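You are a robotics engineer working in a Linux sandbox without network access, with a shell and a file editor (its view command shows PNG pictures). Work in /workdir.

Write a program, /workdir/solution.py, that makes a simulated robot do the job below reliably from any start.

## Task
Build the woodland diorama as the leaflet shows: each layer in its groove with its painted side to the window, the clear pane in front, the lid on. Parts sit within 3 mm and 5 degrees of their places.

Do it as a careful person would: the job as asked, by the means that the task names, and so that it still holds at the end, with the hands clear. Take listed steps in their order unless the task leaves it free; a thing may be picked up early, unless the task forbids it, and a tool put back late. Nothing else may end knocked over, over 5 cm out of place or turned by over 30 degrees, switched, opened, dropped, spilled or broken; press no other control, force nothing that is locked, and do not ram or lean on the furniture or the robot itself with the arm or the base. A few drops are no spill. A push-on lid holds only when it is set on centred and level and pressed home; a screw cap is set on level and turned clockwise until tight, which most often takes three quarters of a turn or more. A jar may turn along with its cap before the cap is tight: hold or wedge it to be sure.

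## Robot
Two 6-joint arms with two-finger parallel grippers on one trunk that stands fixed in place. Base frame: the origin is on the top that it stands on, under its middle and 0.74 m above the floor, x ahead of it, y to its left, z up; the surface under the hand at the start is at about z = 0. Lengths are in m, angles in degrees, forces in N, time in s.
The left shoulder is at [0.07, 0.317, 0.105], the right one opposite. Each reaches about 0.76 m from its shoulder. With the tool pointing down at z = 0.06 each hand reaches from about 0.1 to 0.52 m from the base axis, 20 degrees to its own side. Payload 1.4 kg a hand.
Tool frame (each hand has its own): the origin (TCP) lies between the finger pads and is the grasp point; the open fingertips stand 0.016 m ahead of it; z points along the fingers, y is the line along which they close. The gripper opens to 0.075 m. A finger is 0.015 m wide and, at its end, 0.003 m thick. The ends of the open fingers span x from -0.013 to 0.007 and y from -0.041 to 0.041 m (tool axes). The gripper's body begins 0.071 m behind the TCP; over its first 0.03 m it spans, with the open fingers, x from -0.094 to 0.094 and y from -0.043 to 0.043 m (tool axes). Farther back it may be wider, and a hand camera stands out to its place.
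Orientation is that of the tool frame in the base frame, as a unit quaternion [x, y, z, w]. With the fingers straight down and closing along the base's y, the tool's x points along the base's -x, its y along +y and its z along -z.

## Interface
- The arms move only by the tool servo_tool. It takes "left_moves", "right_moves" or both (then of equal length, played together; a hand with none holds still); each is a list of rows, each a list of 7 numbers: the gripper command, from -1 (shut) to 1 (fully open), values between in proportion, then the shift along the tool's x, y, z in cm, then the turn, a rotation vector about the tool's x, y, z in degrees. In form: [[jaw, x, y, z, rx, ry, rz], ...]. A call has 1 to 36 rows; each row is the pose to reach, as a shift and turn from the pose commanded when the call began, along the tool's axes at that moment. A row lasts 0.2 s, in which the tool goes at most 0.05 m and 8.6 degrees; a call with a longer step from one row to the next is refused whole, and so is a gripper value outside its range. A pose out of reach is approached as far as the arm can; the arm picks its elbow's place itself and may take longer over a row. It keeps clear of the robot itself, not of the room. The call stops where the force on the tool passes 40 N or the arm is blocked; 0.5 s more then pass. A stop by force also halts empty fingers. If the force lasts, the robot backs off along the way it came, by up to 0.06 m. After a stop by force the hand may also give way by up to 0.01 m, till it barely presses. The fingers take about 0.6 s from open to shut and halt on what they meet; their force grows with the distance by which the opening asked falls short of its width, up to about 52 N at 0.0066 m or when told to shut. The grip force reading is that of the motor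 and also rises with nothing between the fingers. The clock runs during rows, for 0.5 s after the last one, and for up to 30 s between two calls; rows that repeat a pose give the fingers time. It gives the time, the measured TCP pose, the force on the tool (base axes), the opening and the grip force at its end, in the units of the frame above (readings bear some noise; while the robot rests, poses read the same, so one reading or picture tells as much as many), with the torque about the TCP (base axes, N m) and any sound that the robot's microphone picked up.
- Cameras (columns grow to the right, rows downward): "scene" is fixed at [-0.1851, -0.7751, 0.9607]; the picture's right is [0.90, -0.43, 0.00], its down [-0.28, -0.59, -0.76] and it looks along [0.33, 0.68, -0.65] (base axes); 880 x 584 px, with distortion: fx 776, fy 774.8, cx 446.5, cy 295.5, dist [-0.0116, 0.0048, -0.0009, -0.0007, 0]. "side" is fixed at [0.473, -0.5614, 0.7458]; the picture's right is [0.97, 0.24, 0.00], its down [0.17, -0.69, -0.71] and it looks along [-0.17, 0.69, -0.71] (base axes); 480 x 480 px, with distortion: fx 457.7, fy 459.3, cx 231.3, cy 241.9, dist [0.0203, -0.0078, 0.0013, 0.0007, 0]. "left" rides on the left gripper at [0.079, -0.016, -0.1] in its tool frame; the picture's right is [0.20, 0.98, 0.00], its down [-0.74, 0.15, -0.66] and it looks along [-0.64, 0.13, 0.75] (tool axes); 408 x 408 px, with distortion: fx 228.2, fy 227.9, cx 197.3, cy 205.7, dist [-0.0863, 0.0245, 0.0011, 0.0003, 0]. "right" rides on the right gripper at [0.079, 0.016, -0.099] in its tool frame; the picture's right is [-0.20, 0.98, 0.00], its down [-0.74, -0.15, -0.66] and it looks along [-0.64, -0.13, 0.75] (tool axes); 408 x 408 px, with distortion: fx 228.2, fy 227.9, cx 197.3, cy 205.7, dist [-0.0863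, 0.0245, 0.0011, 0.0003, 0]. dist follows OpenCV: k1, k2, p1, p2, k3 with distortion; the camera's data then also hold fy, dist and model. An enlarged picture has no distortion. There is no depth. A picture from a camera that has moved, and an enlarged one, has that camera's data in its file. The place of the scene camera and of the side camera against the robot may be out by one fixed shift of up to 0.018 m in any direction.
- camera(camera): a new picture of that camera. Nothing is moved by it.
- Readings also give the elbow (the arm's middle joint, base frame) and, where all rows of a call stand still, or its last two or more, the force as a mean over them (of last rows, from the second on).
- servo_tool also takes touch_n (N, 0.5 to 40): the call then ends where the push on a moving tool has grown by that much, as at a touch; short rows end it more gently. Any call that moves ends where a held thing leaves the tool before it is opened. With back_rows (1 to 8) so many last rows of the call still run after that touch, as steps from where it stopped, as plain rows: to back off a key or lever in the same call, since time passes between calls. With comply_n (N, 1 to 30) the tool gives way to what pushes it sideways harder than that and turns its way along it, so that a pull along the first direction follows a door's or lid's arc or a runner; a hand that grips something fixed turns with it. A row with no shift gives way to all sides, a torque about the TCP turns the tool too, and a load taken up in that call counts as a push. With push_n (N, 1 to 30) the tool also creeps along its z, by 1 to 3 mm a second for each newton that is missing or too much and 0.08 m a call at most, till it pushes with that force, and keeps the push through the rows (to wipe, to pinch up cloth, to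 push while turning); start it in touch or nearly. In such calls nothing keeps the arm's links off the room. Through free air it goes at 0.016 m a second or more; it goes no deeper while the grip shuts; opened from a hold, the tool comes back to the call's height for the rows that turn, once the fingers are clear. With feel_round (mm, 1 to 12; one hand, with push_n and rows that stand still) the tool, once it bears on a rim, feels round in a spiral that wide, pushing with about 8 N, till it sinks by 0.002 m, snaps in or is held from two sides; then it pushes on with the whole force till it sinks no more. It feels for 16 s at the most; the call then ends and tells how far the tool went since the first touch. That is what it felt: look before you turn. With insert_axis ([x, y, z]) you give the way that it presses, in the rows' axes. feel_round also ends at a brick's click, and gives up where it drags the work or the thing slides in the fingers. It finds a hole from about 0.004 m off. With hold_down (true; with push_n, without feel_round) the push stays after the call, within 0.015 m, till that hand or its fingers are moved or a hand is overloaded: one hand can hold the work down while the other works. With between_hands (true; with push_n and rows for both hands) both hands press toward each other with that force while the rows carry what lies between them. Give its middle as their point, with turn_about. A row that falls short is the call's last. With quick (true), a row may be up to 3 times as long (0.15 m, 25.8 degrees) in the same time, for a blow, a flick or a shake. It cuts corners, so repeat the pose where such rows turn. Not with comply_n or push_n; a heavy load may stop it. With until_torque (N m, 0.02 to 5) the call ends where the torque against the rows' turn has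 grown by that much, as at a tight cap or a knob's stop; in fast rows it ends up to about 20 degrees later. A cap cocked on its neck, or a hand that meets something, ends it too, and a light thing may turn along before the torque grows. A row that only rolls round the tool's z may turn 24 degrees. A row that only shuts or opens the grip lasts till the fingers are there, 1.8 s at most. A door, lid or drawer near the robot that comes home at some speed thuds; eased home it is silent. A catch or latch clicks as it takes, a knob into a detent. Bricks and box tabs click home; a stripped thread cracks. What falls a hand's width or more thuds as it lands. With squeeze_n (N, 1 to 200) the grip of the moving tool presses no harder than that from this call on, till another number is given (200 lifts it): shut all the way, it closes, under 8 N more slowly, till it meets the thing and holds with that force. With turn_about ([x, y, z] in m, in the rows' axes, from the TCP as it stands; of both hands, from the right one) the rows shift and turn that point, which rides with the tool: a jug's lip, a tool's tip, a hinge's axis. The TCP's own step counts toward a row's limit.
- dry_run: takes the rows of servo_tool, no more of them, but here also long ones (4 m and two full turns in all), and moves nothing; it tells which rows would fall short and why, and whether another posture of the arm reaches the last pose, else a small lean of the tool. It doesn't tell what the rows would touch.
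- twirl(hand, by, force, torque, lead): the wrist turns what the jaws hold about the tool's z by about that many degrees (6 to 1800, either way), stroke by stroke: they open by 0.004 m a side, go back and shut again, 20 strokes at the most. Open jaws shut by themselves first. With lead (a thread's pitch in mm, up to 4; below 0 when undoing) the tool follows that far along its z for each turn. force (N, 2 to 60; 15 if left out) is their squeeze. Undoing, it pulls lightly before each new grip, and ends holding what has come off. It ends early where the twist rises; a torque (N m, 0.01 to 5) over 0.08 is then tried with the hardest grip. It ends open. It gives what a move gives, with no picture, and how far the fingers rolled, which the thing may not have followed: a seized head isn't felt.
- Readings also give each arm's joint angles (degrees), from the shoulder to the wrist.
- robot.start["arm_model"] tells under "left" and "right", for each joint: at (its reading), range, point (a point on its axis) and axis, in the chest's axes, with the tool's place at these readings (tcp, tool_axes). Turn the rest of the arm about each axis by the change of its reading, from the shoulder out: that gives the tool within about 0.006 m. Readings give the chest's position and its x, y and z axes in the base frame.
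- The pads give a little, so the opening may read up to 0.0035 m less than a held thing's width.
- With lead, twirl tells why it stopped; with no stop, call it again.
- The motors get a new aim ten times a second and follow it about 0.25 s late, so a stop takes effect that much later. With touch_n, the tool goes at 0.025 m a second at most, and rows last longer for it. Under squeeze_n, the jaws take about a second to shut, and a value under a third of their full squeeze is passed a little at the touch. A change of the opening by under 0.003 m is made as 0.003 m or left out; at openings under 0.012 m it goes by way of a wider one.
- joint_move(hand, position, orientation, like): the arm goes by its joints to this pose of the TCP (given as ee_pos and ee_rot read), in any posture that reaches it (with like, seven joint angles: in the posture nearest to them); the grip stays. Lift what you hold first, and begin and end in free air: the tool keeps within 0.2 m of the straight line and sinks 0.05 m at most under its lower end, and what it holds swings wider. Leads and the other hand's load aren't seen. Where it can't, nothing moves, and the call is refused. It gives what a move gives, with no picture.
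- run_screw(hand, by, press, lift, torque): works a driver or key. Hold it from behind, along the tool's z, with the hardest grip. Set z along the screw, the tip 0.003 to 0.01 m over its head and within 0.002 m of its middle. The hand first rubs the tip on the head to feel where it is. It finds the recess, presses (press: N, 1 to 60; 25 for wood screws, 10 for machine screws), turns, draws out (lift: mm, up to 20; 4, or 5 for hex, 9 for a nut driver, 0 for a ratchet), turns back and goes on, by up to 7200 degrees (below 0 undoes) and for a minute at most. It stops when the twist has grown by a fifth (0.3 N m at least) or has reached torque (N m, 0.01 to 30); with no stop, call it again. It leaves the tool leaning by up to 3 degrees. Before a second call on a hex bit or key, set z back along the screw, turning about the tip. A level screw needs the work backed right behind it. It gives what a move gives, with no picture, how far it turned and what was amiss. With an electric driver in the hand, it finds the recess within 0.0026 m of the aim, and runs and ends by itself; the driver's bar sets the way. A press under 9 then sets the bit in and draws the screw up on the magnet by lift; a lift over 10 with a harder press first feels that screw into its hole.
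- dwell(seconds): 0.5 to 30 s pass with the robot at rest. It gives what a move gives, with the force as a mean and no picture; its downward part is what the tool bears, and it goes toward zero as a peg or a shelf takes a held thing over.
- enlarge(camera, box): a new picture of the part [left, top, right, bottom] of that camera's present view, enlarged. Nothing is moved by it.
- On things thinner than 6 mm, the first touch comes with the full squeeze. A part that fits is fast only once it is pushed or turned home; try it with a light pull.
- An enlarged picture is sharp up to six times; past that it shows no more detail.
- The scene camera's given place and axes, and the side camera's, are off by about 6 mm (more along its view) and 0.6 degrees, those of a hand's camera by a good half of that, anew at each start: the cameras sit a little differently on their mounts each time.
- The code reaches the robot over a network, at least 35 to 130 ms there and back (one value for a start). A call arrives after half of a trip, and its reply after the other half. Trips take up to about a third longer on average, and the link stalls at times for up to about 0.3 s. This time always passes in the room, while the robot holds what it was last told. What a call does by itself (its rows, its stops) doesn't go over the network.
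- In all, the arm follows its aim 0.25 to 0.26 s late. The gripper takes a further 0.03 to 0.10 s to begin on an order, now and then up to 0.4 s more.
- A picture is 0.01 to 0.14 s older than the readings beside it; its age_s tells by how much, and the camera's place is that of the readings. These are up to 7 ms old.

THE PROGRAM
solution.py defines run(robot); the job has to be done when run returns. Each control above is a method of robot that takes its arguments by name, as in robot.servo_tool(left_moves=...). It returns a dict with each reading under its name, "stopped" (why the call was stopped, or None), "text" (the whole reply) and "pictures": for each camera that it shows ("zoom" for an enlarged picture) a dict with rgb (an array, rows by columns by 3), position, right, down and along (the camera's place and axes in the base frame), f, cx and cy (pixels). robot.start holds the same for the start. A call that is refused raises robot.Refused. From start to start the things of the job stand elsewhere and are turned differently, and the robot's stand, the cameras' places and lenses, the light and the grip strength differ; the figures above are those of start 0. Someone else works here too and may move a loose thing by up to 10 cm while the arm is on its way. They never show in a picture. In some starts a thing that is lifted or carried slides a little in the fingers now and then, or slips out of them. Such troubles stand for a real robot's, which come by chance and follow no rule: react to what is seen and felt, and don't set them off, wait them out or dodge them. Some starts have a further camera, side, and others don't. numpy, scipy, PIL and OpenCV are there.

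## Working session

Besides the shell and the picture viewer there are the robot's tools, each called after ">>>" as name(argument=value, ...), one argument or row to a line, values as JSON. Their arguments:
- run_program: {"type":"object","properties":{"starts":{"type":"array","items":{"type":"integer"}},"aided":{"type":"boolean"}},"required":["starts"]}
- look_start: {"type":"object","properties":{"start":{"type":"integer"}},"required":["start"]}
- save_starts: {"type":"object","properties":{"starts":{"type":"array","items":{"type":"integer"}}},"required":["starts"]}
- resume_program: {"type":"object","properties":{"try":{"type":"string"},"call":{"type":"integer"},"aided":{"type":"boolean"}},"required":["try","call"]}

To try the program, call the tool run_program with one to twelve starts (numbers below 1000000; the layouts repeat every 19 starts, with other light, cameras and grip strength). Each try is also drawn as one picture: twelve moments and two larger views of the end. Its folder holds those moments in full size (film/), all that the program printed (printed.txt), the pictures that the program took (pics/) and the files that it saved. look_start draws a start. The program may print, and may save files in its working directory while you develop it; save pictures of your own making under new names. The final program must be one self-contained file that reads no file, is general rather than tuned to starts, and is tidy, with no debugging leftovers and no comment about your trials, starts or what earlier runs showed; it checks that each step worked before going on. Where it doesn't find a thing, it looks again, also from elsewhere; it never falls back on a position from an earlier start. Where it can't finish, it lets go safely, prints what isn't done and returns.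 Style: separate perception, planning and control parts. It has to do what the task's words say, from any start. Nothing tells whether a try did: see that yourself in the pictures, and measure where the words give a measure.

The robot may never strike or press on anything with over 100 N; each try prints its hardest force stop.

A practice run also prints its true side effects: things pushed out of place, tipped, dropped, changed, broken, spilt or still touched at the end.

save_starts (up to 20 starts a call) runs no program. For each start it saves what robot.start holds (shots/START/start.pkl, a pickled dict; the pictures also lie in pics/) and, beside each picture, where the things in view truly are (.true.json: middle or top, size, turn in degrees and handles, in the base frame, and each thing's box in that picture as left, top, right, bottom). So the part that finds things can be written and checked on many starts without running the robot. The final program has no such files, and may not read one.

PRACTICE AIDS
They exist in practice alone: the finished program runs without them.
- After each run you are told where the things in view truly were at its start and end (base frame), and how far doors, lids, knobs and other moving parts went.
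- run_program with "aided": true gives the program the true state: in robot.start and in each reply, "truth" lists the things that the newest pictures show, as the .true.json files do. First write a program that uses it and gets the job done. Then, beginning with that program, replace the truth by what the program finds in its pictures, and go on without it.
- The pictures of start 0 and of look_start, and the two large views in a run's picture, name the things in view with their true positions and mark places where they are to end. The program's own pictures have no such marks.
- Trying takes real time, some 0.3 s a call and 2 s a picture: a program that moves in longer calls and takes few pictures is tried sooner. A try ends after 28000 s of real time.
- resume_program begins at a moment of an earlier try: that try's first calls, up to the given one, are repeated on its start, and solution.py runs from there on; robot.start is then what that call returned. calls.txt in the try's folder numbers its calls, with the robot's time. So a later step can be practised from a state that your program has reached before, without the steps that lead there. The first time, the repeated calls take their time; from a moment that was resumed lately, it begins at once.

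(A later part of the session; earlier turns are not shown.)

```bash
cd /workdir && cat src/e_fallen.py src/f_*.py
```

```text
# ======================================================================
# Perception: searching for a part that may be any way up
# ======================================================================

# Probes are points on a part's faces and edges, by turns. A face's probe has a material and no tangent,
# an edge's the reverse. floors tells how much each may speak against a pose, and weights how well it
# shows from each direction in a grid.
Probes = namedtuple("Probes", "points tangents materials floors weights")
BEARINGS, SEARCH_REACH, GROUND_CELL = 8, 0.39, 0.003


def face_probes(model, count):
    """Points on a model's surface with their normals and materials; thin sides and rare materials get their share."""
    points, materials = [], []
    for eye in model.middle + 3 * unit(RANDOM.normal(size=(200, 3))) * np.ptp(model.bounds, axis=0):
        rays = RANDOM.uniform(model.bounds[0], model.bounds[-1], (50, 3)) - eye
        depth, material = model.first_hit(eye, rays)
        points += list(eye + depth[material > GLASS, None] * rays[material > GLASS])
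        materials += list(material[material > GLASS])
    odds = np.bincount(materials)[materials] ** -0.5
    chosen = RANDOM.choice(len(odds), count, p=odds / odds.sum())
    normals = []
    for point in np.c_[points, np.ones(len(points))][chosen]:
        planes = min(model.planes, key=lambda planes: abs((planes @ point).max()))
        normals.append(planes[(planes @ point).argmax(), :3])
    return np.array(points)[chosen], np.array(normals), np.array(materials)[chosen]


def probes_of(model, view, count=300):
    points, normals, materials = face_probes(model, count)
    sight, faces, edges = Sight(view, [(model, np.eye(4))], [], np.zeros((0, 4))), [], []
    ways = unit(corners(*[range(-3, 4)] * 3) + (0.01, 0.02, 0.03))
    for way in ways:
        eye, across = model.middle + way * view.focal[0] / view.size[1], unit(np.cross(way, UP))
        faces.append((model.first_hit(eye, points - eye)[0] > 0.9999) * (normals @ way).clip(0, 0.6))
        shown = sight.borders(inverse(pose(eye, np.c_[across, np.cross(across, way), -way])))[0]
        edges.append(np.isin(range(len(model.points)), shown) * np.linalg.norm(np.cross(model.tangents, way), axis=1))
    marks = np.resize(RANDOM.permutation(np.nonzero(np.mean(edges, 0) > 0.1)[0]), count)
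    areas = np.ptp(model.bounds, axis=0).min() / np.ptp(model.bounds, axis=0)
    weights = np.hstack([part / (part.mean(1, keepdims=True) + 0.01) * np.cbrt(np.abs(ways) @ areas)[:, None]
                         for part in (np.array(faces), np.array(edges)[:, marks])])
    floors = np.r_[np.where(np.abs(normals) @ areas > 0.2, -1, -0.05), -np.ones(count)]
    order = np.arange(2 * count).reshape(2, -1).T.ravel()
    return Probes(np.r_[points, model.points[marks]][order], np.r_[0 * points, model.tangents[marks]][order],
                  np.r_[materials, 0 * materials][order], np.float32(floors[order]), np.float32(weights[:, order]))


def edge_maps(view, faintest):
    """For each bearing, how clearly a picture shows an edge that runs that way."""
    down, right = np.gradient(np.log(cv2.GaussianBlur(view.smooth, (0, 0), 0.7) + 25), axis=(0, 1))
    doubled = cv2.GaussianBlur(np.dstack([(down ** 2 - right ** 2).mean(2), -2 * (right * down).mean(2)]), (0, 0), 0.7)
    contrast, bearing = np.linalg.norm(doubled, axis=2), np.arctan2(doubled[..., 1], doubled[..., 0])
    crest = (2 * contrast / (cv2.dilate(contrast, np.ones((3, 3))) + 1e-12)).clip(0, 1)
    aligned = np.cos(bearing[..., None] - np.float32(np.arange(BEARINGS) * 2 * np.pi / BEARINGS))
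    return (crest * contrast / (contrast + faintest ** 2))[..., None] * (3 * aligned - 1.7).clip(0, 1)


class Clues:
    """Where a picture without distortion shows edges and materials that the known bodies do not account for."""

    def __init__(self, sight, camera, bodies, probes):
        view, self.probes, self.kinds = sight.view, probes, np.unique(probes.materials[::2])
        self.size, self.focal, self.eye, rays = view.size, view.focal[0], camera[:3, 3], view.rays(2)
        self.projection = np.r_[np.c_[np.diag(view.focal), view.centre + 0.5], [UP]] @ inverse(camera)[:3]
        hits = first_hit(bodies, self.eye, rays.reshape(-1, 3) @ camera[:3, :3].T)
        depth, known = (cv2.resize(np.float32(values.reshape(rays.shape[:2]).clip(0, 99)), tuple(view.size),
                                   interpolation=cv2.INTER_NEAREST) for values in hits)
        self.depth = np.pad(np.where(sight.robot_mask(), -1, depth)[1:-1, 1:-1], 1)
        tones, printed, near = tone(view.smooth), 0.8 * np.isin(known, (PAPER, SCENERY)), np.ones((7, 7))
        outlined = (cv2.morphologyEx(known, cv2.MORPH_GRADIENT, near) > 0) | (depth - cv2.erode(depth, near) > 0.02)
        # The table may look just like plywood.
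        known[known == BACKGROUND] = PLYWOOD
        coloured = np.max([likeness(tones, kind) * cv2.dilate(np.uint8(known == kind), near)
                           for kind in set(np.unique(known)) - {SCENERY}] + [printed], 0)
        # A thin painted rim is blurred with its lighter surroundings.
        restored = tone((view.smooth - 0.7 * cv2.morphologyEx(view.smooth, cv2.MORPH_BLACKHAT, np.ones((5, 5)))).clip(0))
        colours = [np.maximum(likeness(tones, kind, 2), likeness(restored, kind, 2)) for kind in self.kinds]
        self.found = np.uint8(255 * np.dstack([edge_maps(view, 0.008 if COPPER in self.kinds else 0.015)] + colours))
        self.expected = np.dstack([np.uint8(255 * np.maximum(0.8 * outlined, printed))] * BEARINGS
                                  + [np.uint8(255 * coloured)] * len(colours))
        self.evidence = None

    def soften(self, site, radius):
        """Let each clue count within some distance. Edges count for less where there are many."""
        size = 2 * int(radius * self.focal / np.linalg.norm(self.eye - site)) + 1
        found = cv2.blur(cv2.dilate(self.found, np.ones((size, size))), (size, size))
        chance = cv2.blur(found, (4 * size + 21,) * 2) * (np.arange(found.shape[2]) < BEARINGS)
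        self.evidence = np.int8(np.float32(found) / 255 * (150 - np.float32(np.maximum(self.expected, chance)) / 2.55) - 50)

    def at(self, pixels, depths, channels):
        """The evidence at some places in the picture, from -0.5 to 1; none where they are hidden."""
        columns, rows = (np.int32(values.clip(0, size - 1)) for values, size in zip(pixels, self.size.tolist()))
        index = rows * int(self.size[0]) + columns
        shown = (depths < self.depth.take(index) + 0.004) & (depths > 0.03)
        return self.evidence.take(index * self.evidence.shape[2] + channels) * shown * np.float32(0.01)

    def material_at(self, points, material):
        x, y, depths = self.projection[:, :3] @ points.T + self.projection[:, 3:]
        return self.at((x, y) / depths.clip(0.01), depths, BEARINGS + list(self.kinds).index(material))

    def support(self, poses, count):
        """How well the picture suits each of some poses, judged at so many probes."""
        probes, onto = self.probes, np.float32(self.projection @ poses).transpose(1, 0, 2)
        points = onto @ np.float32(np.c_[probes.points[:count], np.ones(count)].T)
        depths, tangents = points[2].clip(0.01), onto[..., :3] @ np.float32(probes.tangents[1:count:2].T)
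        pixels = points[:2] / depths
        right, down = tangents[:2] - pixels[..., 1::2] * tangents[2]
        channels = np.tile(BEARINGS + np.int32(np.searchsorted(self.kinds, probes.materials[:count])), (len(poses), 1))
        channels[:, 1::2] = np.int32(np.arctan2(down, right) * (BEARINGS / np.pi) + (BEARINGS + 0.5)) % BEARINGS
        ways = unit(np.einsum("nji,nj->ni", poses[:, :3, :3], self.eye - poses[:, :3, 3]) - probes.points.mean(0))
        weights = probes.weights[np.int32(3 * ways + 3.5) @ (49, 7, 1), :count]
        return (np.maximum(self.at(pixels, depths, channels), probes.floors[:count]) * weights).mean(1)


class OnGround:
    """Where a part may have come to rest among the known bodies round a site."""

    def __init__(self, model, bodies, site):
        self.model, self.site, self.steps = model, site, np.arange(-SEARCH_REACH, SEARCH_REACH, GROUND_CELL)
        eye = site + 100 * UP
        depth = first_hit(bodies, eye, site + corners(self.steps, self.steps, [0]) - eye)[0]
        heights = np.float32(100 * (1 - depth.clip(0, 1))).reshape(len(self.steps), -1)
        self.least, self.most = cv2.erode(heights, np.ones((3, 3))), cv2.dilate(heights, np.ones((3, 3)))

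    def above(self, points, heights):
        cells = np.int32((points[..., :2] - self.site[:2] + SEARCH_REACH) / GROUND_CELL + 0.5).clip(0, len(heights) - 1)
        return points[..., 2] - heights[cells[..., 0], cells[..., 1]]

    def throws(self, all_clues, size=5000):
        """Batches of random poses: any way up where the part's paint shows, and about flat anywhere."""
        probes = all_clues[0].probes
        paint = max(set(probes.materials[::2]) - {PLYWOOD}, key=list(probes.materials).count)
        cells = self.site + corners(self.steps[::2], self.steps[::2], np.arange(0.002, 0.2, 0.007))
        odds = sum(clues.material_at(cells, paint).clip(-0.1) for clues in all_clues).clip(1e-3).astype(float) ** 4
        odds *= self.above(cells, self.least) > 0
        for spots in RANDOM.choice(cells, (12, size), p=odds / odds.sum()):
            yaw, tip, roll = RANDOM.uniform(0, 360, (3, size))
            roll[::2] -= roll[::2] % 90
            yield (pose(spots) @ turn("z", yaw) @ turn("x", tip) @ turn("y", roll)
                   @ pose(-RANDOM.choice(probes.points[probes.materials == paint], size)))
        for spots in RANDOM.normal(self.site, 0.1, (30, size, 3)):
            yaw, spin = RANDOM.uniform(0, 360, (2, size))
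            over = RANDOM.choice(both(90), size) * (np.ptp(self.model.bounds, axis=0).argmin() == 1)
            poses = (pose(spots) @ turn("z", yaw) @ turn("x", RANDOM.normal(0, 9, size)) @ turn("z", spin)
                     @ turn("x", over) @ pose(-self.model.middle))
            yield shift(z=-self.above(apply(poses, probes.points[:40]), self.least).min(1)) @ poses

    def misfit(self, poses, points):
        """How much some poses sink into things, lack a rest on some side, or are far from the site."""
        points, middles = apply(poses, points), apply(poses, self.model.middle)
        sunk = (-self.above(points, self.least) / 0.004 - 0.3).clip(0, 1).mean(1)
        gaps, spokes = self.above(points, self.most).clip(0), (points - middles[:, None])[..., :2]
        unsteady = np.max([(gaps + (spokes @ way).clip(0)).min(1) for way in circle(1)[::2]], 0)
        return (3 * sunk + (30 * gaps.min(1) - 0.06).clip(0, 0.5) + (3 * unsteady - 0.02).clip(0, 0.05)
                + 0.4 * np.square(middles - self.site)[:, :2].sum(1))


class InFingers:
    """Where a part may be that was last known to be pinched at some point."""

    def __init__(self, last, pinch):
        self.last, self.site = last, pinch

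    def throws(self, _, size=5000):
        for width in np.geomspace(0.003, 0.015, 6):
            yield pose(self.site) @ jolts(width, size, 40) @ pose(-self.site) @ self.last

    def misfit(self, poses, _):
        return gap(self.last, poses)[1] / 15000


def jolts(width, count, turn_per_metre=25):
    """Random small moves."""
    twists = RANDOM.normal(size=(count, 6)) * width * RANDOM.uniform(0.2, 1, (count, 1))
    return pose(twists[:, :3], Rotation.from_rotvec(turn_per_metre * twists[:, 3:]).as_matrix())


def best_distinct(model, poses, scores, count):
    """The best poses that differ from each other."""
    poses, kept = poses[np.argsort(-scores)[:5000]], []
    places = apply(poses, model.bounds[[0, 3, 5, 6]])
    while len(kept) < count and len(poses):
        kept.append(poses[0])
        apart = np.abs(places - places[0]).max((1, 2)) > 0.01
        poses, places = poses[apart], places[apart]
    return np.array(kept)


def likeliest_pose(model, all_clues, prior):
    """Throw a part at random, and let the best throws creep to where they suit the clues. Gives a score too."""
    def rate(poses, count):
        return sum(clues.support(poses, count) for clues in all_clues) / len(all_clues)

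    flips = [turn("y", quarter) @ turn("z", half) for quarter in (0, 90, 180, 270) for half in (0, 180)] + [turn("z", 90)]
    poses = scores = None
    for size, radius, count in (400, 0.005, 80), (150, 0.003, 120), (50, 0.0015, 300), (12, 0.0007, 600):
        for clues in all_clues:
            clues.soften(prior.site, radius)
        if poses is None:
            poses, scores = map(np.concatenate, zip(*[(batch, rate(batch, 50)) for batch in prior.throws(all_clues)]))
        poses = best_distinct(model, poses, scores, size)
        for stride in np.geomspace(1.5 * radius + 0.002, 0.4 * radius + 0.0002, 10 + count // 50):
            moves = pose(model.middle) @ np.r_[flips, jolts(stride, 24)] @ pose(-model.middle)
            trials = (poses[:, None] @ moves).reshape(-1, 4, 4)
            scores = (rate(trials, count) - prior.misfit(trials, all_clues[0].probes.points[1:count:2])).reshape(len(poses), -1)
            poses, scores = trials[np.arange(len(poses)) * len(moves) + scores.argmax(1)], scores.max(1)
    return poses[scores.argmax()], scores.max()


# ======================================================================
# Perception: what is believed about the things, the arms and the cameras
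# ======================================================================

Thing = namedtuple("Thing", "parent rest")

ON_TABLE = spread((25, 25, 0.2), (0.05, 0.05, 6))
IN_SLOT = spread((3, 0.5, 0.3), (1.5, 0.2, 0.5))
LET_GO = spread((0.7, 0.5, 5), (0.5, 1, 0.3))
SEATED = spread((0.7, 0.5, 0.3), (0.5, 0.2, 0.3))
MODEL_ERROR = spread(0.2, 0.1)
JOINT_PLAY = np.array([0.15, 0.12, 0.15, 0.25, 0.25, 0.3])


class World:
    """One Kalman filter over the things' poses and the errors of the arms and cameras.

    A thing rides on its parent: the table (None), another thing or a hand.
    """

    def __init__(self, start):
        self.mean, self.cov, self.places = np.zeros(0), np.zeros((0, 0)), {}
        self.things, self.missing, self.motors, self.opening = {}, {"case", *SLOTS}, {}, {}
        self.cameras = {name: View(name, picture) for name, picture in start["pictures"].items()}
        self.mounts = {hand: inverse(read_pose(start, hand)) @ self.cameras[hand].pose for hand in HANDS}
        for name in self.cameras:
            self.reset((name, "mount"), spread(3, 0.4) if name in HANDS else spread(12, 0.7))
        for hand in HANDS:
            self.reset((hand, "offset"), [1.2, 1.5, 2, 2, 2, 2])
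            self.reset((hand, "sag"), [0, 0.12, 0.2, 0.5, 0.5, 0.5])
            self.reset((hand, "slack"), [0, 0.2, 0.2, 0.4, 0.4, 0.4])
            self.reset((hand, "play"), JOINT_PLAY)
        self.note_readings(start)

    def reset(self, key, deviations):
        """Start some unknowns afresh, at zero."""
        if key not in self.places:
            self.places[key] = len(self.mean) + np.arange(len(deviations))
            self.mean, self.cov = np.pad(self.mean, (0, len(deviations))), np.pad(self.cov, (0, len(deviations)))
        self.fade(key, np.zeros(len(deviations)), deviations)

    def fade(self, key, keep, deviations):
        """Keep only a share of what is known about some unknowns, and add doubt."""
        place = self.places[key]
        self.mean[place] *= keep
        self.cov[:, place] *= keep
        self.cov[place] *= keep[:, None]
        self.cov[place, place] += np.square(deviations)

    def doubt(self, name, deviations):
        self.fade(name, np.ones(6), deviations)

    def doubt_grip(self, name):
        """A held part may have slid between the fingers, or swung about the pinch."""
        pinch = self.relative(self.things[name].parent, name) @ shift(z=PINCH)
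        slides = spread((1.5, 0.5, 1.5), (2, 6, 4)) if name == "lid" else spread((3, 0.1, 3), (0.1, 5, 0.1))
        twists = np.array([pose_to_twist(pinch @ twist_to_pose(slide) @ inverse(pinch)) for slide in np.diag(slides / 100)])
        self.cov[np.ix_(self.places[name], self.places[name])] += 1e4 * twists.T @ twists

    def value(self, key):
        return self.mean[self.places[key]]

    def note_readings(self, readings):
        for hand in HANDS:
            motors = solve_joints(hand, read_pose(readings, hand))
            keep = np.exp(-np.abs(motors - self.motors.get(hand, motors)) / 20)
            self.fade((hand, "play"), keep, JOINT_PLAY * np.sqrt(1 - keep ** 2))
            self.motors[hand], self.opening[hand] = motors, round(readings[hand + "_width"], 3)

    def bend(self, hand, joints):
        """What the true joint angles have more than the motors read."""
        torques = gravity_torques(hand, joints)
        return (self.value((hand, "offset")) + self.value((hand, "play")) + self.value((hand, "sag")) * torques
                + self.value((hand, "slack")) * np.tanh(torques / 0.05))

    def joints(self, hand):
        return self.motors[hand] + self.bend(hand, self.motors[hand])

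    def motors_for(self, hand, joints):
        return joints - self.bend(hand, joints - self.bend(hand, joints))

    def mount(self, hand):
        return self.mounts[hand] @ twist_to_pose(self.value((hand, "mount")))

    def camera_pose(self, name):
        if name in HANDS:
            return self.pose(name) @ self.mount(name)
        return self.cameras[name].pose @ twist_to_pose(self.value((name, "mount")))

    def pose(self, name):
        """The true pose of a thing or of a hand's tool."""
        if name is None:
            return np.eye(4)
        if name in HANDS:
            return tool_pose(name, self.joints(name))
        thing = self.things[name]
        return self.pose(thing.parent) @ thing.rest @ twist_to_pose(self.value(name))

    def relative(self, name, base):
        return inverse(self.pose(base)) @ self.pose(name)

    def put(self, name, parent, rest, deviations):
        self.things[name] = Thing(parent, rest)
        self.reset(name, deviations)

    @contextmanager
    def lacking(self, name):
        """For a while, a thing may be anywhere."""
        thing = self.things.pop(name)
        self.missing.add(name)
        try:
            yield
        finally:
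            self.things[name] = thing
            self.missing.discard(name)

    def outline(self, name):
        return apply(self.pose(name), FALLEN_MODELS.get(name, MODELS[name]).bounds)

    def middle(self, name):
        return self.outline(name).mean(0)

    def off_seat(self, name):
        """How far a part's lower corners are from their places, in the case's axes."""
        return apply(self.relative(name, "case"), MODELS[name].feet) - apply(SEATS[name], MODELS[name].feet)

    def holder(self, name):
        parent = self.things[name].parent
        return parent if parent in HANDS else None

    def riders(self, name):
        return [other for other, thing in self.things.items() if thing.parent == name]

    def bodies(self, without):
        return [(MODELS[name], self.pose(name)) for name in self.things if name != without]

    def robot_balls(self, hand):
        return np.concatenate(arm_balls(hand, self.joints(hand), gripper_balls(hand, self.opening[hand])))

    def sight(self, view, name):
        """What a view should show of a thing and of what rides on it."""
        back = inverse(self.pose(name))
        bodies = {other: (MODELS[other], back @ self.pose(other)) for other in self.things}
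        members = [bodies.pop(other) for other in [name] + self.riders(name)]
        balls = np.concatenate([POLE_BALLS] + [self.robot_balls(hand) for hand in HANDS])
        return Sight(view, members, list(bodies.values()), move_balls(inverse(self.camera_pose(view.camera)), balls))

    def in_camera(self, camera, name):
        return lambda: inverse(self.camera_pose(camera)) @ self.pose(name)

    def fit(self, view, name):
        expected, _, cov = self.sensitivity(self.in_camera(view.camera, name))
        return fit_edges(self.sight(view, name), expected, cov)

    def sensitivity(self, measure):
        """A pose that depends on the unknowns, how its twist changes with them, and its covariance."""
        expected = measure()
        back, slopes = inverse(expected), np.zeros((6, len(self.mean)))
        for place in self.places.values():
            kept = self.mean[place]
            self.mean[place] = kept + 1e-5
            matters = np.abs(measure() - expected).max() > 1e-12
            for index, nudge in zip(place, np.eye(6) * 1e-5) if matters else ():
                self.mean[place] = kept + nudge
                slopes[:, index] = (back @ measure())[(0, 1, 2, 2, 0, 1), (3, 3, 3, 1, 2, 0)] / 1e-5
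            self.mean[place] = kept
        return expected, slopes, slopes @ self.cov @ slopes.T + np.diag(MODEL_ERROR ** 2)

    def learn(self, measure, fit):
        """Take in a fit that began from the present belief about a pose."""
        before = self.mean.copy()
        for _ in range(2):
            expected, slopes, prior = self.sensitivity(measure)
            gain = self.cov @ slopes.T @ np.linalg.inv(prior)
            self.mean = before + gain @ (pose_to_twist(inverse(expected) @ fit.pose) + slopes @ (self.mean - before))
        weight = np.linalg.solve(np.eye(6) + fit.information @ prior, fit.information)
        self.cov = self.cov - self.cov @ slopes.T @ weight @ slopes @ self.cov
        self.cov = (self.cov + self.cov.T) / 2


def read_pose(readings, hand):
    return pose(readings[hand + "_ee_pos"], Rotation.from_quat(readings[hand + "_ee_rot"]).as_matrix())
```

```bash
cd /workdir && cat src/g_*.py src/h_rescue.py
```

```text
# ======================================================================
# Perception: taking pictures and learning from them
# ======================================================================

GOOD_FIT, FEWEST_MARKS = 0.52, 25
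STANDING = ("case", "rack", "board", "leaflet")


class Eyes:
    def __init__(self, robot, world):
        self.robot, self.world = robot, world
        self.fixed = [camera for camera in world.cameras if camera not in HANDS]
        for camera in self.fixed:
            world.cameras[camera] = View(camera, robot.start["pictures"][camera], self.colour_cast(camera))

    def colour_cast(self, camera):
        """The tint that a fixed camera gives to the robot's white arms."""
        view = self.world.cameras[camera]
        links = np.concatenate([self.world.robot_balls(hand) for hand in HANDS])
        pixels = view.pixels(apply(inverse(view.pose), links[links[:, 3] > 0.04, :3]))
        colours = sample(cv2.blur(view.smooth, (5, 5)), pixels[view.holds(pixels)])
        white = colours[(colours.max(1) < 250) & (colours.min(1) > np.maximum(110, 0.8 * colours.max(1)))]
        return np.median(white / white.mean(1, keepdims=True), 0) if len(white) > 2 else 1.0

    def whole(self, camera):
        return View(camera, self.robot.camera(camera=camera)["pictures"][camera], self.world.cameras[camera].cast)

    def close_up(self, camera, names):
        return self.enlarged(camera, np.concatenate([apply(self.world.pose(name), MODELS[name].points) for name in names]))

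    def enlarged(self, camera, points):
        view = self.world.cameras[camera]
        pixels = view.pixels(apply(inverse(self.world.camera_pose(camera)), points))
        pixels = pixels[view.holds(pixels)] if view.holds(pixels).any() else np.array([(0, 0), view.size])
        low, high = pixels.min(0) - 14, pixels.max(0) + 14
        half = view.size / 2 * np.clip(((high - low) / view.size).max(), 1 / 5, 1)
        middle = np.clip((low + high) / 2, half, view.size - half)
        reply = self.robot.enlarge(camera=camera, box=np.r_[middle - half, middle + half].round().astype(int).tolist())
        return View(camera, reply["pictures"]["zoom"], view.cast)

    def marks_in_view(self, camera, name):
        sight = self.world.sight(self.world.cameras[camera], name)
        return 2 * len(sight.borders(self.world.in_camera(camera, name)(), every=2)[0])

    def measure(self, view, name, fewest_marks=FEWEST_MARKS):
        """Learn from a view. True if the thing shows where expected, False if not, None if it is hidden."""
        fit = self.world.fit(view, name)
        if fit.count < fewest_marks:
            return None
        if fit.score > GOOD_FIT:
            self.world.learn(self.world.in_camera(view.camera, name), fit)
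        return bool(fit.score > GOOD_FIT)

    def look(self, names, cameras, wanted=1, fewest_marks=FEWEST_MARKS):
        """Look with one camera after another until each thing was seen often enough.

        Gives for each thing whether it is where expected, or None if no camera could tell.
        """
        verdicts = {name: [] for name in names}
        for camera in cameras:
            lacking = [name for name in names if sum(verdicts[name]) < wanted]
            if any(self.marks_in_view(camera, name) >= fewest_marks for name in lacking):
                view = self.close_up(camera, names)
                for name in names:
                    verdict = self.measure(view, name, fewest_marks)
                    verdicts[name] += [] if verdict is None else [verdict]
        return [any(found) if found else None for found in verdicts.values()]

    def search(self, view, name):
        """Search a whole picture for a thing that stands on the table, with what rides on it."""
        trial = copy.deepcopy(self.world)
        if name not in trial.things:
            trial.put(name, None, np.eye(4), ON_TABLE)
            for slot in UNKNOWN_LAYERS:
                if slot[0] == name:
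                    trial.put(slot, name, UNKNOWN_LAYERS[slot], IN_SLOT)
            if name == "board":
                trial.put("lid", name, LID_ON_BOARD, ON_TABLE / 3)
        best, best_merit = None, 0.0
        yaws = np.arange(-110, -69, YAW_STEP) if name == "leaflet" else np.arange(0, 360, YAW_STEP)
        for place in likely_places(trial.sight(view, name), trial.camera_pose(view.camera), yaws):
            trial.put(name, None, place, ON_TABLE)
            fit = trial.fit(view, name)
            if fit.count > 5 * FEWEST_MARKS and fit.score > GOOD_FIT + 0.12 * (name == "leaflet"):
                faces_robot = place[0, 1] > 0
                merit = fit.score + 0.1 * faces_robot + np.r_[trial.sight(view, name).colour_match(fit.pose), 0].mean()
                if merit > max(best_merit, 1.2):
                    best, best_merit = (place, fit), merit
        if best:
            trial.put(name, None, best[0], ON_TABLE)
            trial.learn(trial.in_camera(view.camera, name), best[1])
            trial.missing.discard(name)
            vars(self.world).update(vars(trial))
        return best is not None

    def take_in(self, view, first=None):
        """Measure the standing things that are known, and search the view for the others."""
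        known = sorted(set(STANDING) & set(self.world.things), key=lambda name: (name != first, STANDING.index(name)))
        moved = [name for name in known if self.measure(view, name, 2 * FEWEST_MARKS) is False and name != "leaflet"]
        for name in STANDING:
            if name in moved or name not in known:
                self.search(view, name)

    def glimpse(self, view):
        """A glimpse is a view with the world as it was believed to be then."""
        return view, copy.deepcopy(self.world)

    def name_layers(self, glimpses):
        """Tell by their paint which layer stands in which slot, and which way round."""
        slots, names = list(UNKNOWN_LAYERS), list(LAYERS)
        evidence = np.zeros((len(slots), len(names), 2)) + (0.1, 0)
        for (view, world), (row, slot) in product(glimpses, enumerate(slots)):
            sight, in_camera = world.sight(view, slot), world.in_camera(view.camera, slot)()
            for (column, name), way in product(enumerate(names), (0, 1)):
                sight.members = [(MODELS[name], turn("z", 180 * way))]
                match = sight.colour_match(in_camera)
                evidence[row, column, way] += (match - 0.3).sum() / (len(match) + 30)
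        for row, column in zip(*linear_sum_assignment(evidence.max(2), maximize=True)):
            stand, rest = self.world.things.pop(slots[row])
            way = evidence[row, column].argmax() * (LAYERS[names[column]] != COPPER)
            self.world.put(names[column], stand, rest @ turn("z", 180 * way), IN_SLOT)


def find_part(name, glimpses, prior):
    """The pose of a part that suits some glimpses best, and its score."""
    model = FALLEN_MODELS[name]
    probes = probes_of(model, glimpses[0][0])
    return likeliest_pose(model, [Clues(world.sight(view, "case"), world.camera_pose(view.camera), world.bodies(name), probes)
                                  for view, world in glimpses], prior)


# ======================================================================
# Planning: picking up a layer that has fallen
# ======================================================================

# ways: the tool's poses on the part, from afar to the grip. held: its pose there once the part hangs in the fingers.
# press: how far the fingertips are pushed on into the ground if they get down to it.
Holds = namedtuple("Holds", "ways held opening press costs")
# lift: the shift that frees the part.
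Rescue = namedtuple("Rescue", "cost hand way held opening press lift")
GRAZING = 0.003


def rim_frames(count):
    """Random frames on a layer's outline: x along it, z outward, y out of either face."""
    quarter, half = RANDOM.integers(4, size=count), np.array([LAYER_HALF, LAYER_HEIGHT / 2])
    along = RANDOM.uniform(-1, 1, count) * (half[quarter % 2] - 0.008)
    return (shift(z=LAYER_HEIGHT / 2) @ turn("y", 90 * quarter) @ shift(along, 0, half[1 - quarter % 2])
            @ turn("z", RANDOM.choice((0, 180), count)))


def rim_holds(opening=0.024, count=120000):
    """Pinches on the faces. Where the gap under the rim is small, the tool is pitched and one finger scoops."""
    tilt, pitch = RANDOM.normal(0, 22, count).clip(-60, 60), RANDOM.uniform(-25, 62, count).clip(0)
    overlap, under = 0.004 * 6 ** RANDOM.random(count), RANDOM.uniform(-0.006, 0.009, count).clip(0.003 * (pitch < 25))
    rims, inward = rim_frames(count) @ turn("y", 180), turn("y", tilt)
    depth = shift(z=overlap - FINGERTIP) @ turn("z", RANDOM.choice((0, 180), count))
    tools = shift(y=-LAYER_FACE - under) @ turn("x", pitch) @ inward @ shift(y=opening / 2) @ depth
    before = pose(-(overlap + 0.005)[:, None] * inward[:, :3, 2]) @ tools
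    ways = np.concatenate([before[:, None] @ shift(z=[-BACK_OFF, -0.008, -0.002]), tools[:, None]], 1, dtype=np.float32)
    astride = apply(tools, (0, 0, FINGERTIP))[:, 1] + opening / 2 * np.abs(tools[:, 1, 1]) > LAYER_FACE + 0.002
    lever = np.linalg.norm(rims[:, :3, 3] - LAYER_HEIGHT / 2 * UP, axis=1)
    costs = (tilt / 40) ** 2 * (1 + pitch / 20) + pitch / 15 + 0.03 / overlap - 200 * under + 20 * lever
    return Holds((np.float32(rims[:, None]) @ ways)[astride], (rims @ inward @ depth)[astride], opening, 0.0, costs[astride])


@lru_cache(maxsize=None)
def room_map(name):
    """How far each mm of a layer's plane, from 0.1 m before its origin on, is from its material."""
    steps, eye = np.arange(-100, 150) / 1000, np.array([0, -100.0, 0])
    free = np.isinf(FALLEN_MODELS[name].first_hit(eye, corners(steps, [0], steps) - eye)[0]).reshape(len(steps), -1)
    return cv2.distanceTransform(np.uint8(free), cv2.DIST_L2, 5) / 1000


def room_at(name, points):
    cells = np.int32(1000 * points + 100.5).clip(0, len(room_map(name)) - 1)
    return room_map(name)[cells[..., 0], cells[..., 2]]


def bar_holds(name, opening, count=12000):
    """Pinches across a bar of the frame, with one finger in the window."""
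    rims, steps = rim_frames(count), np.arange(1, 50) / 1000
    width = steps[(room_at(name, apply(rims, -steps[:, None] * UP)) > 0).argmax(1)]
    fitting = np.abs(opening - width - 0.019) < 0.007
    rims, width, count = rims[fitting], width[fitting], fitting.sum()
    tilt, pitch = RANDOM.normal(0, (22, 7), (count, 2)).clip(-45, 45).T
    through, fingers = RANDOM.uniform(-0.006, 0.008, count).clip(0), finger_balls(opening)
    tools = turn("x", 90) @ turn("z", RANDOM.choice((0, 180), count)) @ turn("x", pitch) @ turn("y", tilt)
    tips = move_balls(tools @ shift(z=-FINGERTIP), fingers[fingers[:, 2] > PINCH])
    rise = (tips[..., 3] - tips[..., 1]).max(1) - LAYER_FACE - through
    tools = rims @ shift(0, rise, -width / 2) @ tools @ shift(z=-FINGERTIP)
    balls = move_balls(tools, fingers)
    room = np.hypot(room_at(name, balls[..., :3]), (np.abs(balls[..., 1]) - LAYER_FACE).clip(0)) - balls[..., 3]
    free = room.min(1) > 0.0015
    costs = 4 + (tilt / 30) ** 2 + (pitch / 6) ** 2 - 300 * through + 600 * (0.004 - room.min(1)).clip(0)
    return Holds(tools[free, None] @ shift(z=[-BACK_OFF, -0.018, -0.008, 0]), tools[free], opening, GRAZING, costs[free])


def reachable_holds(space, placed, holds, count=12):
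    """The cheapest holds that an arm can get to, each with its cost. The fingertips may graze what is below."""
    joints = solve_joints(space.hand, placed @ holds.ways[:, -1])
    order = np.nonzero(joint_margin(joints) > 0)[0]
    costs = holds.costs[order] + (12 - space.margin(joints[order])).clip(0) / 4
    tips, needed, found = space.gripper[space.gripper[:, 2] > PINCH][::2], GRAZING + 0.0005 - holds.press / 2, []
    for batch in np.array_split(np.argsort(costs), len(order) // 150 + 1) if len(order) else ():
        ways = shift(z=[0, 0, GRAZING, GRAZING]) @ placed @ holds.ways[order[batch]]
        joints = solve_joints(space.hand, ways)
        clearance = np.where(space.margin(joints).min(1) > 3, space.block_gaps(move_balls(ways[:, -1], tips)), -1)
        for step in -1, 0, 2, 1:
            hopeful = clearance > needed
            if hopeful.any():
                clearance[hopeful] = np.minimum(clearance[hopeful], space.clearance(joints[hopeful, step]))
        found += [(order[index], costs[index]) for index in batch[clearance > needed]]
        if len(found) >= count:
            break
    return found[:count]


def best_lift(space, name, tool, held):
    """The shift that frees a part best from a pose of the tool, and its cost."""
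    normal = (tool @ inverse(held))[:3, 1]
    slants = np.r_[np.outer((0, -0.15, 0.15, -0.5, 0.5), normal), np.c_[circle(0.5)[::2], np.zeros(6)]]
    lifts = np.concatenate([length * unit(UP + slants) for length in (0.03, 0.06, 0.09, 0.13)])
    tools = pose(lifts[:, None] * np.array([[0.2], [0.6], [1]])) @ tool
    joints = solve_joints(space.hand, tools)
    easy = space.margin(joints).min(1) > 2
    if not easy.any():
        return UP, BARRED
    gaps = space.block_gaps(move_balls(tools[easy] @ inverse(held), part_balls(name)))
    costs = ((gaps < 0) @ (0.5, 1, 10) + 150 * (0.02 - gaps[:, -1]).clip(0) + 12 * (1 - unit(lifts[easy])[:, 2])
             + BARRED * (space.clearance(joints[easy]).min(1) < 0.002))
    return lifts[easy][costs.argmin()], costs.min()


def grounded(world, name):
    """A loose part's pose, raised or lowered a little so that it just touches what it rests on."""
    rises = np.linspace(-0.004, 0.004, 17)
    poses = shift(z=rises) @ world.pose(name)
    gaps = Space(world, "left", 0.0, [name]).block_gaps(move_balls(poses, part_balls(name)))
    return poses[(np.abs(gaps) + 0.3 * np.abs(rises)).argmin()]


def plan_rescue(world, name):
    """The best way for either hand to pick up a layer, wherever it lies or leans."""
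    placed, options = grounded(world, name), []
    for holds, hand in product([rim_holds(), bar_holds(name, 0.028), bar_holds(name, 0.042)], HANDS):
        space = Space(world, hand, holds.opening, (name, OTHER[hand]))
        for index, cost in reachable_holds(space, placed, holds):
            tool = placed @ holds.ways[index, -1]
            lift, lift_cost = best_lift(space, name, tool, holds.held[index])
            press = holds.press * (space.block_gaps(move_balls(shift(z=-0.0015) @ tool, space.gripper)) < 0)
            options.append(Rescue(cost + lift_cost, hand, holds.ways[index], holds.held[index], holds.opening, press, lift))
    best = min(options, key=lambda option: option.cost, default=None)
    if best is None or best.cost >= BARRED:
        raise NoWay(f"the fingers cannot get at the {name}")
    return best


# ======================================================================
# Planning: a layer without a window that lies flat cannot be pinched. Both
# hands lift it by its edges and lay it across standing layers.
# ======================================================================

# track: poses of a frame under the layer's middle, with z up and x toward the left hand. tools: their poses in it.
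Hoist = namedtuple("Hoist", "track tools")
CARRYING_HEIGHT, STAND_OFF = POST_TOP + 0.022, 0.008


@lru_cache(maxsize=None)
def edge_pushes(count=4000):
    """Poses in which a corner of the shut fingertips meets an edge that faces +x; the most upright come first."""
    yaw, lean, tilt = RANDOM.uniform((0, -25, -50), (360, 25, 50), (count, 3)).T
    turns = turn("z", yaw) @ turn("x", lean) @ turn("y", 180 + tilt)
    tips = apply(turns, np.r_[corners((-0.006, 0.004), both(0.003), [FINGERTIP]), corners((-0.016, 0.005), both(0.005), [0.004])])
    corner = tips[np.arange(count), tips[..., 0].argmin(1)]
    height = corner[:, 2] - tips[..., 2].min(1)
    tools = (pose(height[:, None] * UP - corner) @ turns)[height < 0.0022]
    return tools[np.argsort(tools[:, 2, 2])]


def underside(placed):
    """A frame under the middle of a lying layer, with z up."""
    return placed @ shift(z=LAYER_HEIGHT / 2) @ turn("x", -90 * np.sign(placed[2, 1])) @ shift(z=-LAYER_FACE)


def shelves(world):
    """Points on top of two standing layers where a lying one would jut out over their ends."""
    tops = [world.pose(name) @ shift(z=LAYER_HEIGHT) for stand in ("case", *SLOTS) for name in world.riders(stand)
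            if name in LAYERS]
    return [(a[:3, 3] + b[:3, 3]) / 2 + along * a[:3, 0] for a, b in combinations(tops, 2) for along in both(0.04)
            if 0.035 < gap(a, b)[0] < 0.05]


def plan_hoist(world, name, placed):
    """How both hands take a layer from a pose in which it lies to a shelf, or None."""
    spaces = {hand: Space(world, hand, 0.0, (name, OTHER[hand])) for hand in HANDS}

    def passable(hand, track, tools, room):
        joints = solve_joints(hand, track @ tools[:, None])
        easy = np.nonzero(spaces[hand].margin(joints).min(1) > 4)[0][:150]
        return tools[[index for index in easy if spaces[hand].clearance(joints[index]).min() > room]]

    for quarter in RANDOM.permutation(4):
        start, half = underside(placed) @ turn("z", 90 * quarter), (LAYER_HALF, LAYER_HEIGHT / 2)[quarter % 2]
        yaw = np.degrees(np.arctan2(start[1, 0], start[0, 0]))
        above, load = on_table(*start[:2, 3], yaw, CARRYING_HEIGHT), move_balls(inverse(start) @ placed, part_balls(name))
        tools = {hand: turn("z", 90 - 90 * SIDE[hand]) @ shift(x=half) @ edge_pushes() for hand in HANDS}
        for hand in HANDS:
            rising = [shift(z=0.006) @ start @ shift(x=SIDE[hand] * STAND_OFF), *subdivided([start, above], 2)]
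            tools[hand] = passable(hand, np.array(rising), tools[hand], 0.003)
        for shelf, spin in product(sorted(shelves(world), key=lambda point: np.linalg.norm(point - above[:3, 3])),
                                   (0, -30, 30, -60, 60)) if all(map(len, tools.values())) else ():
            track = [start, above, on_table(*shelf[:2], yaw + spin, CARRYING_HEIGHT), on_table(*shelf[:2], yaw + spin, shelf[2])]
            steps = subdivided(track, 3)[1:-1]
            if spaces["left"].block_gaps(move_balls(steps, load)).min() < 0.002:
                continue
            for pair in product(*(passable(hand, steps[2:], tools[hand], 0.003)[::3] for hand in HANDS)):
                arms = [np.concatenate(arm_balls(hand, solve_joints(hand, steps[[0, -1]] @ tool), spaces[hand].gripper), -2)
                        for hand, tool in zip(HANDS, pair)]
                if ball_gaps(*arms).min() > 0.03:
                    return Hoist(np.array(track), dict(zip(HANDS, pair)))
    return None
```

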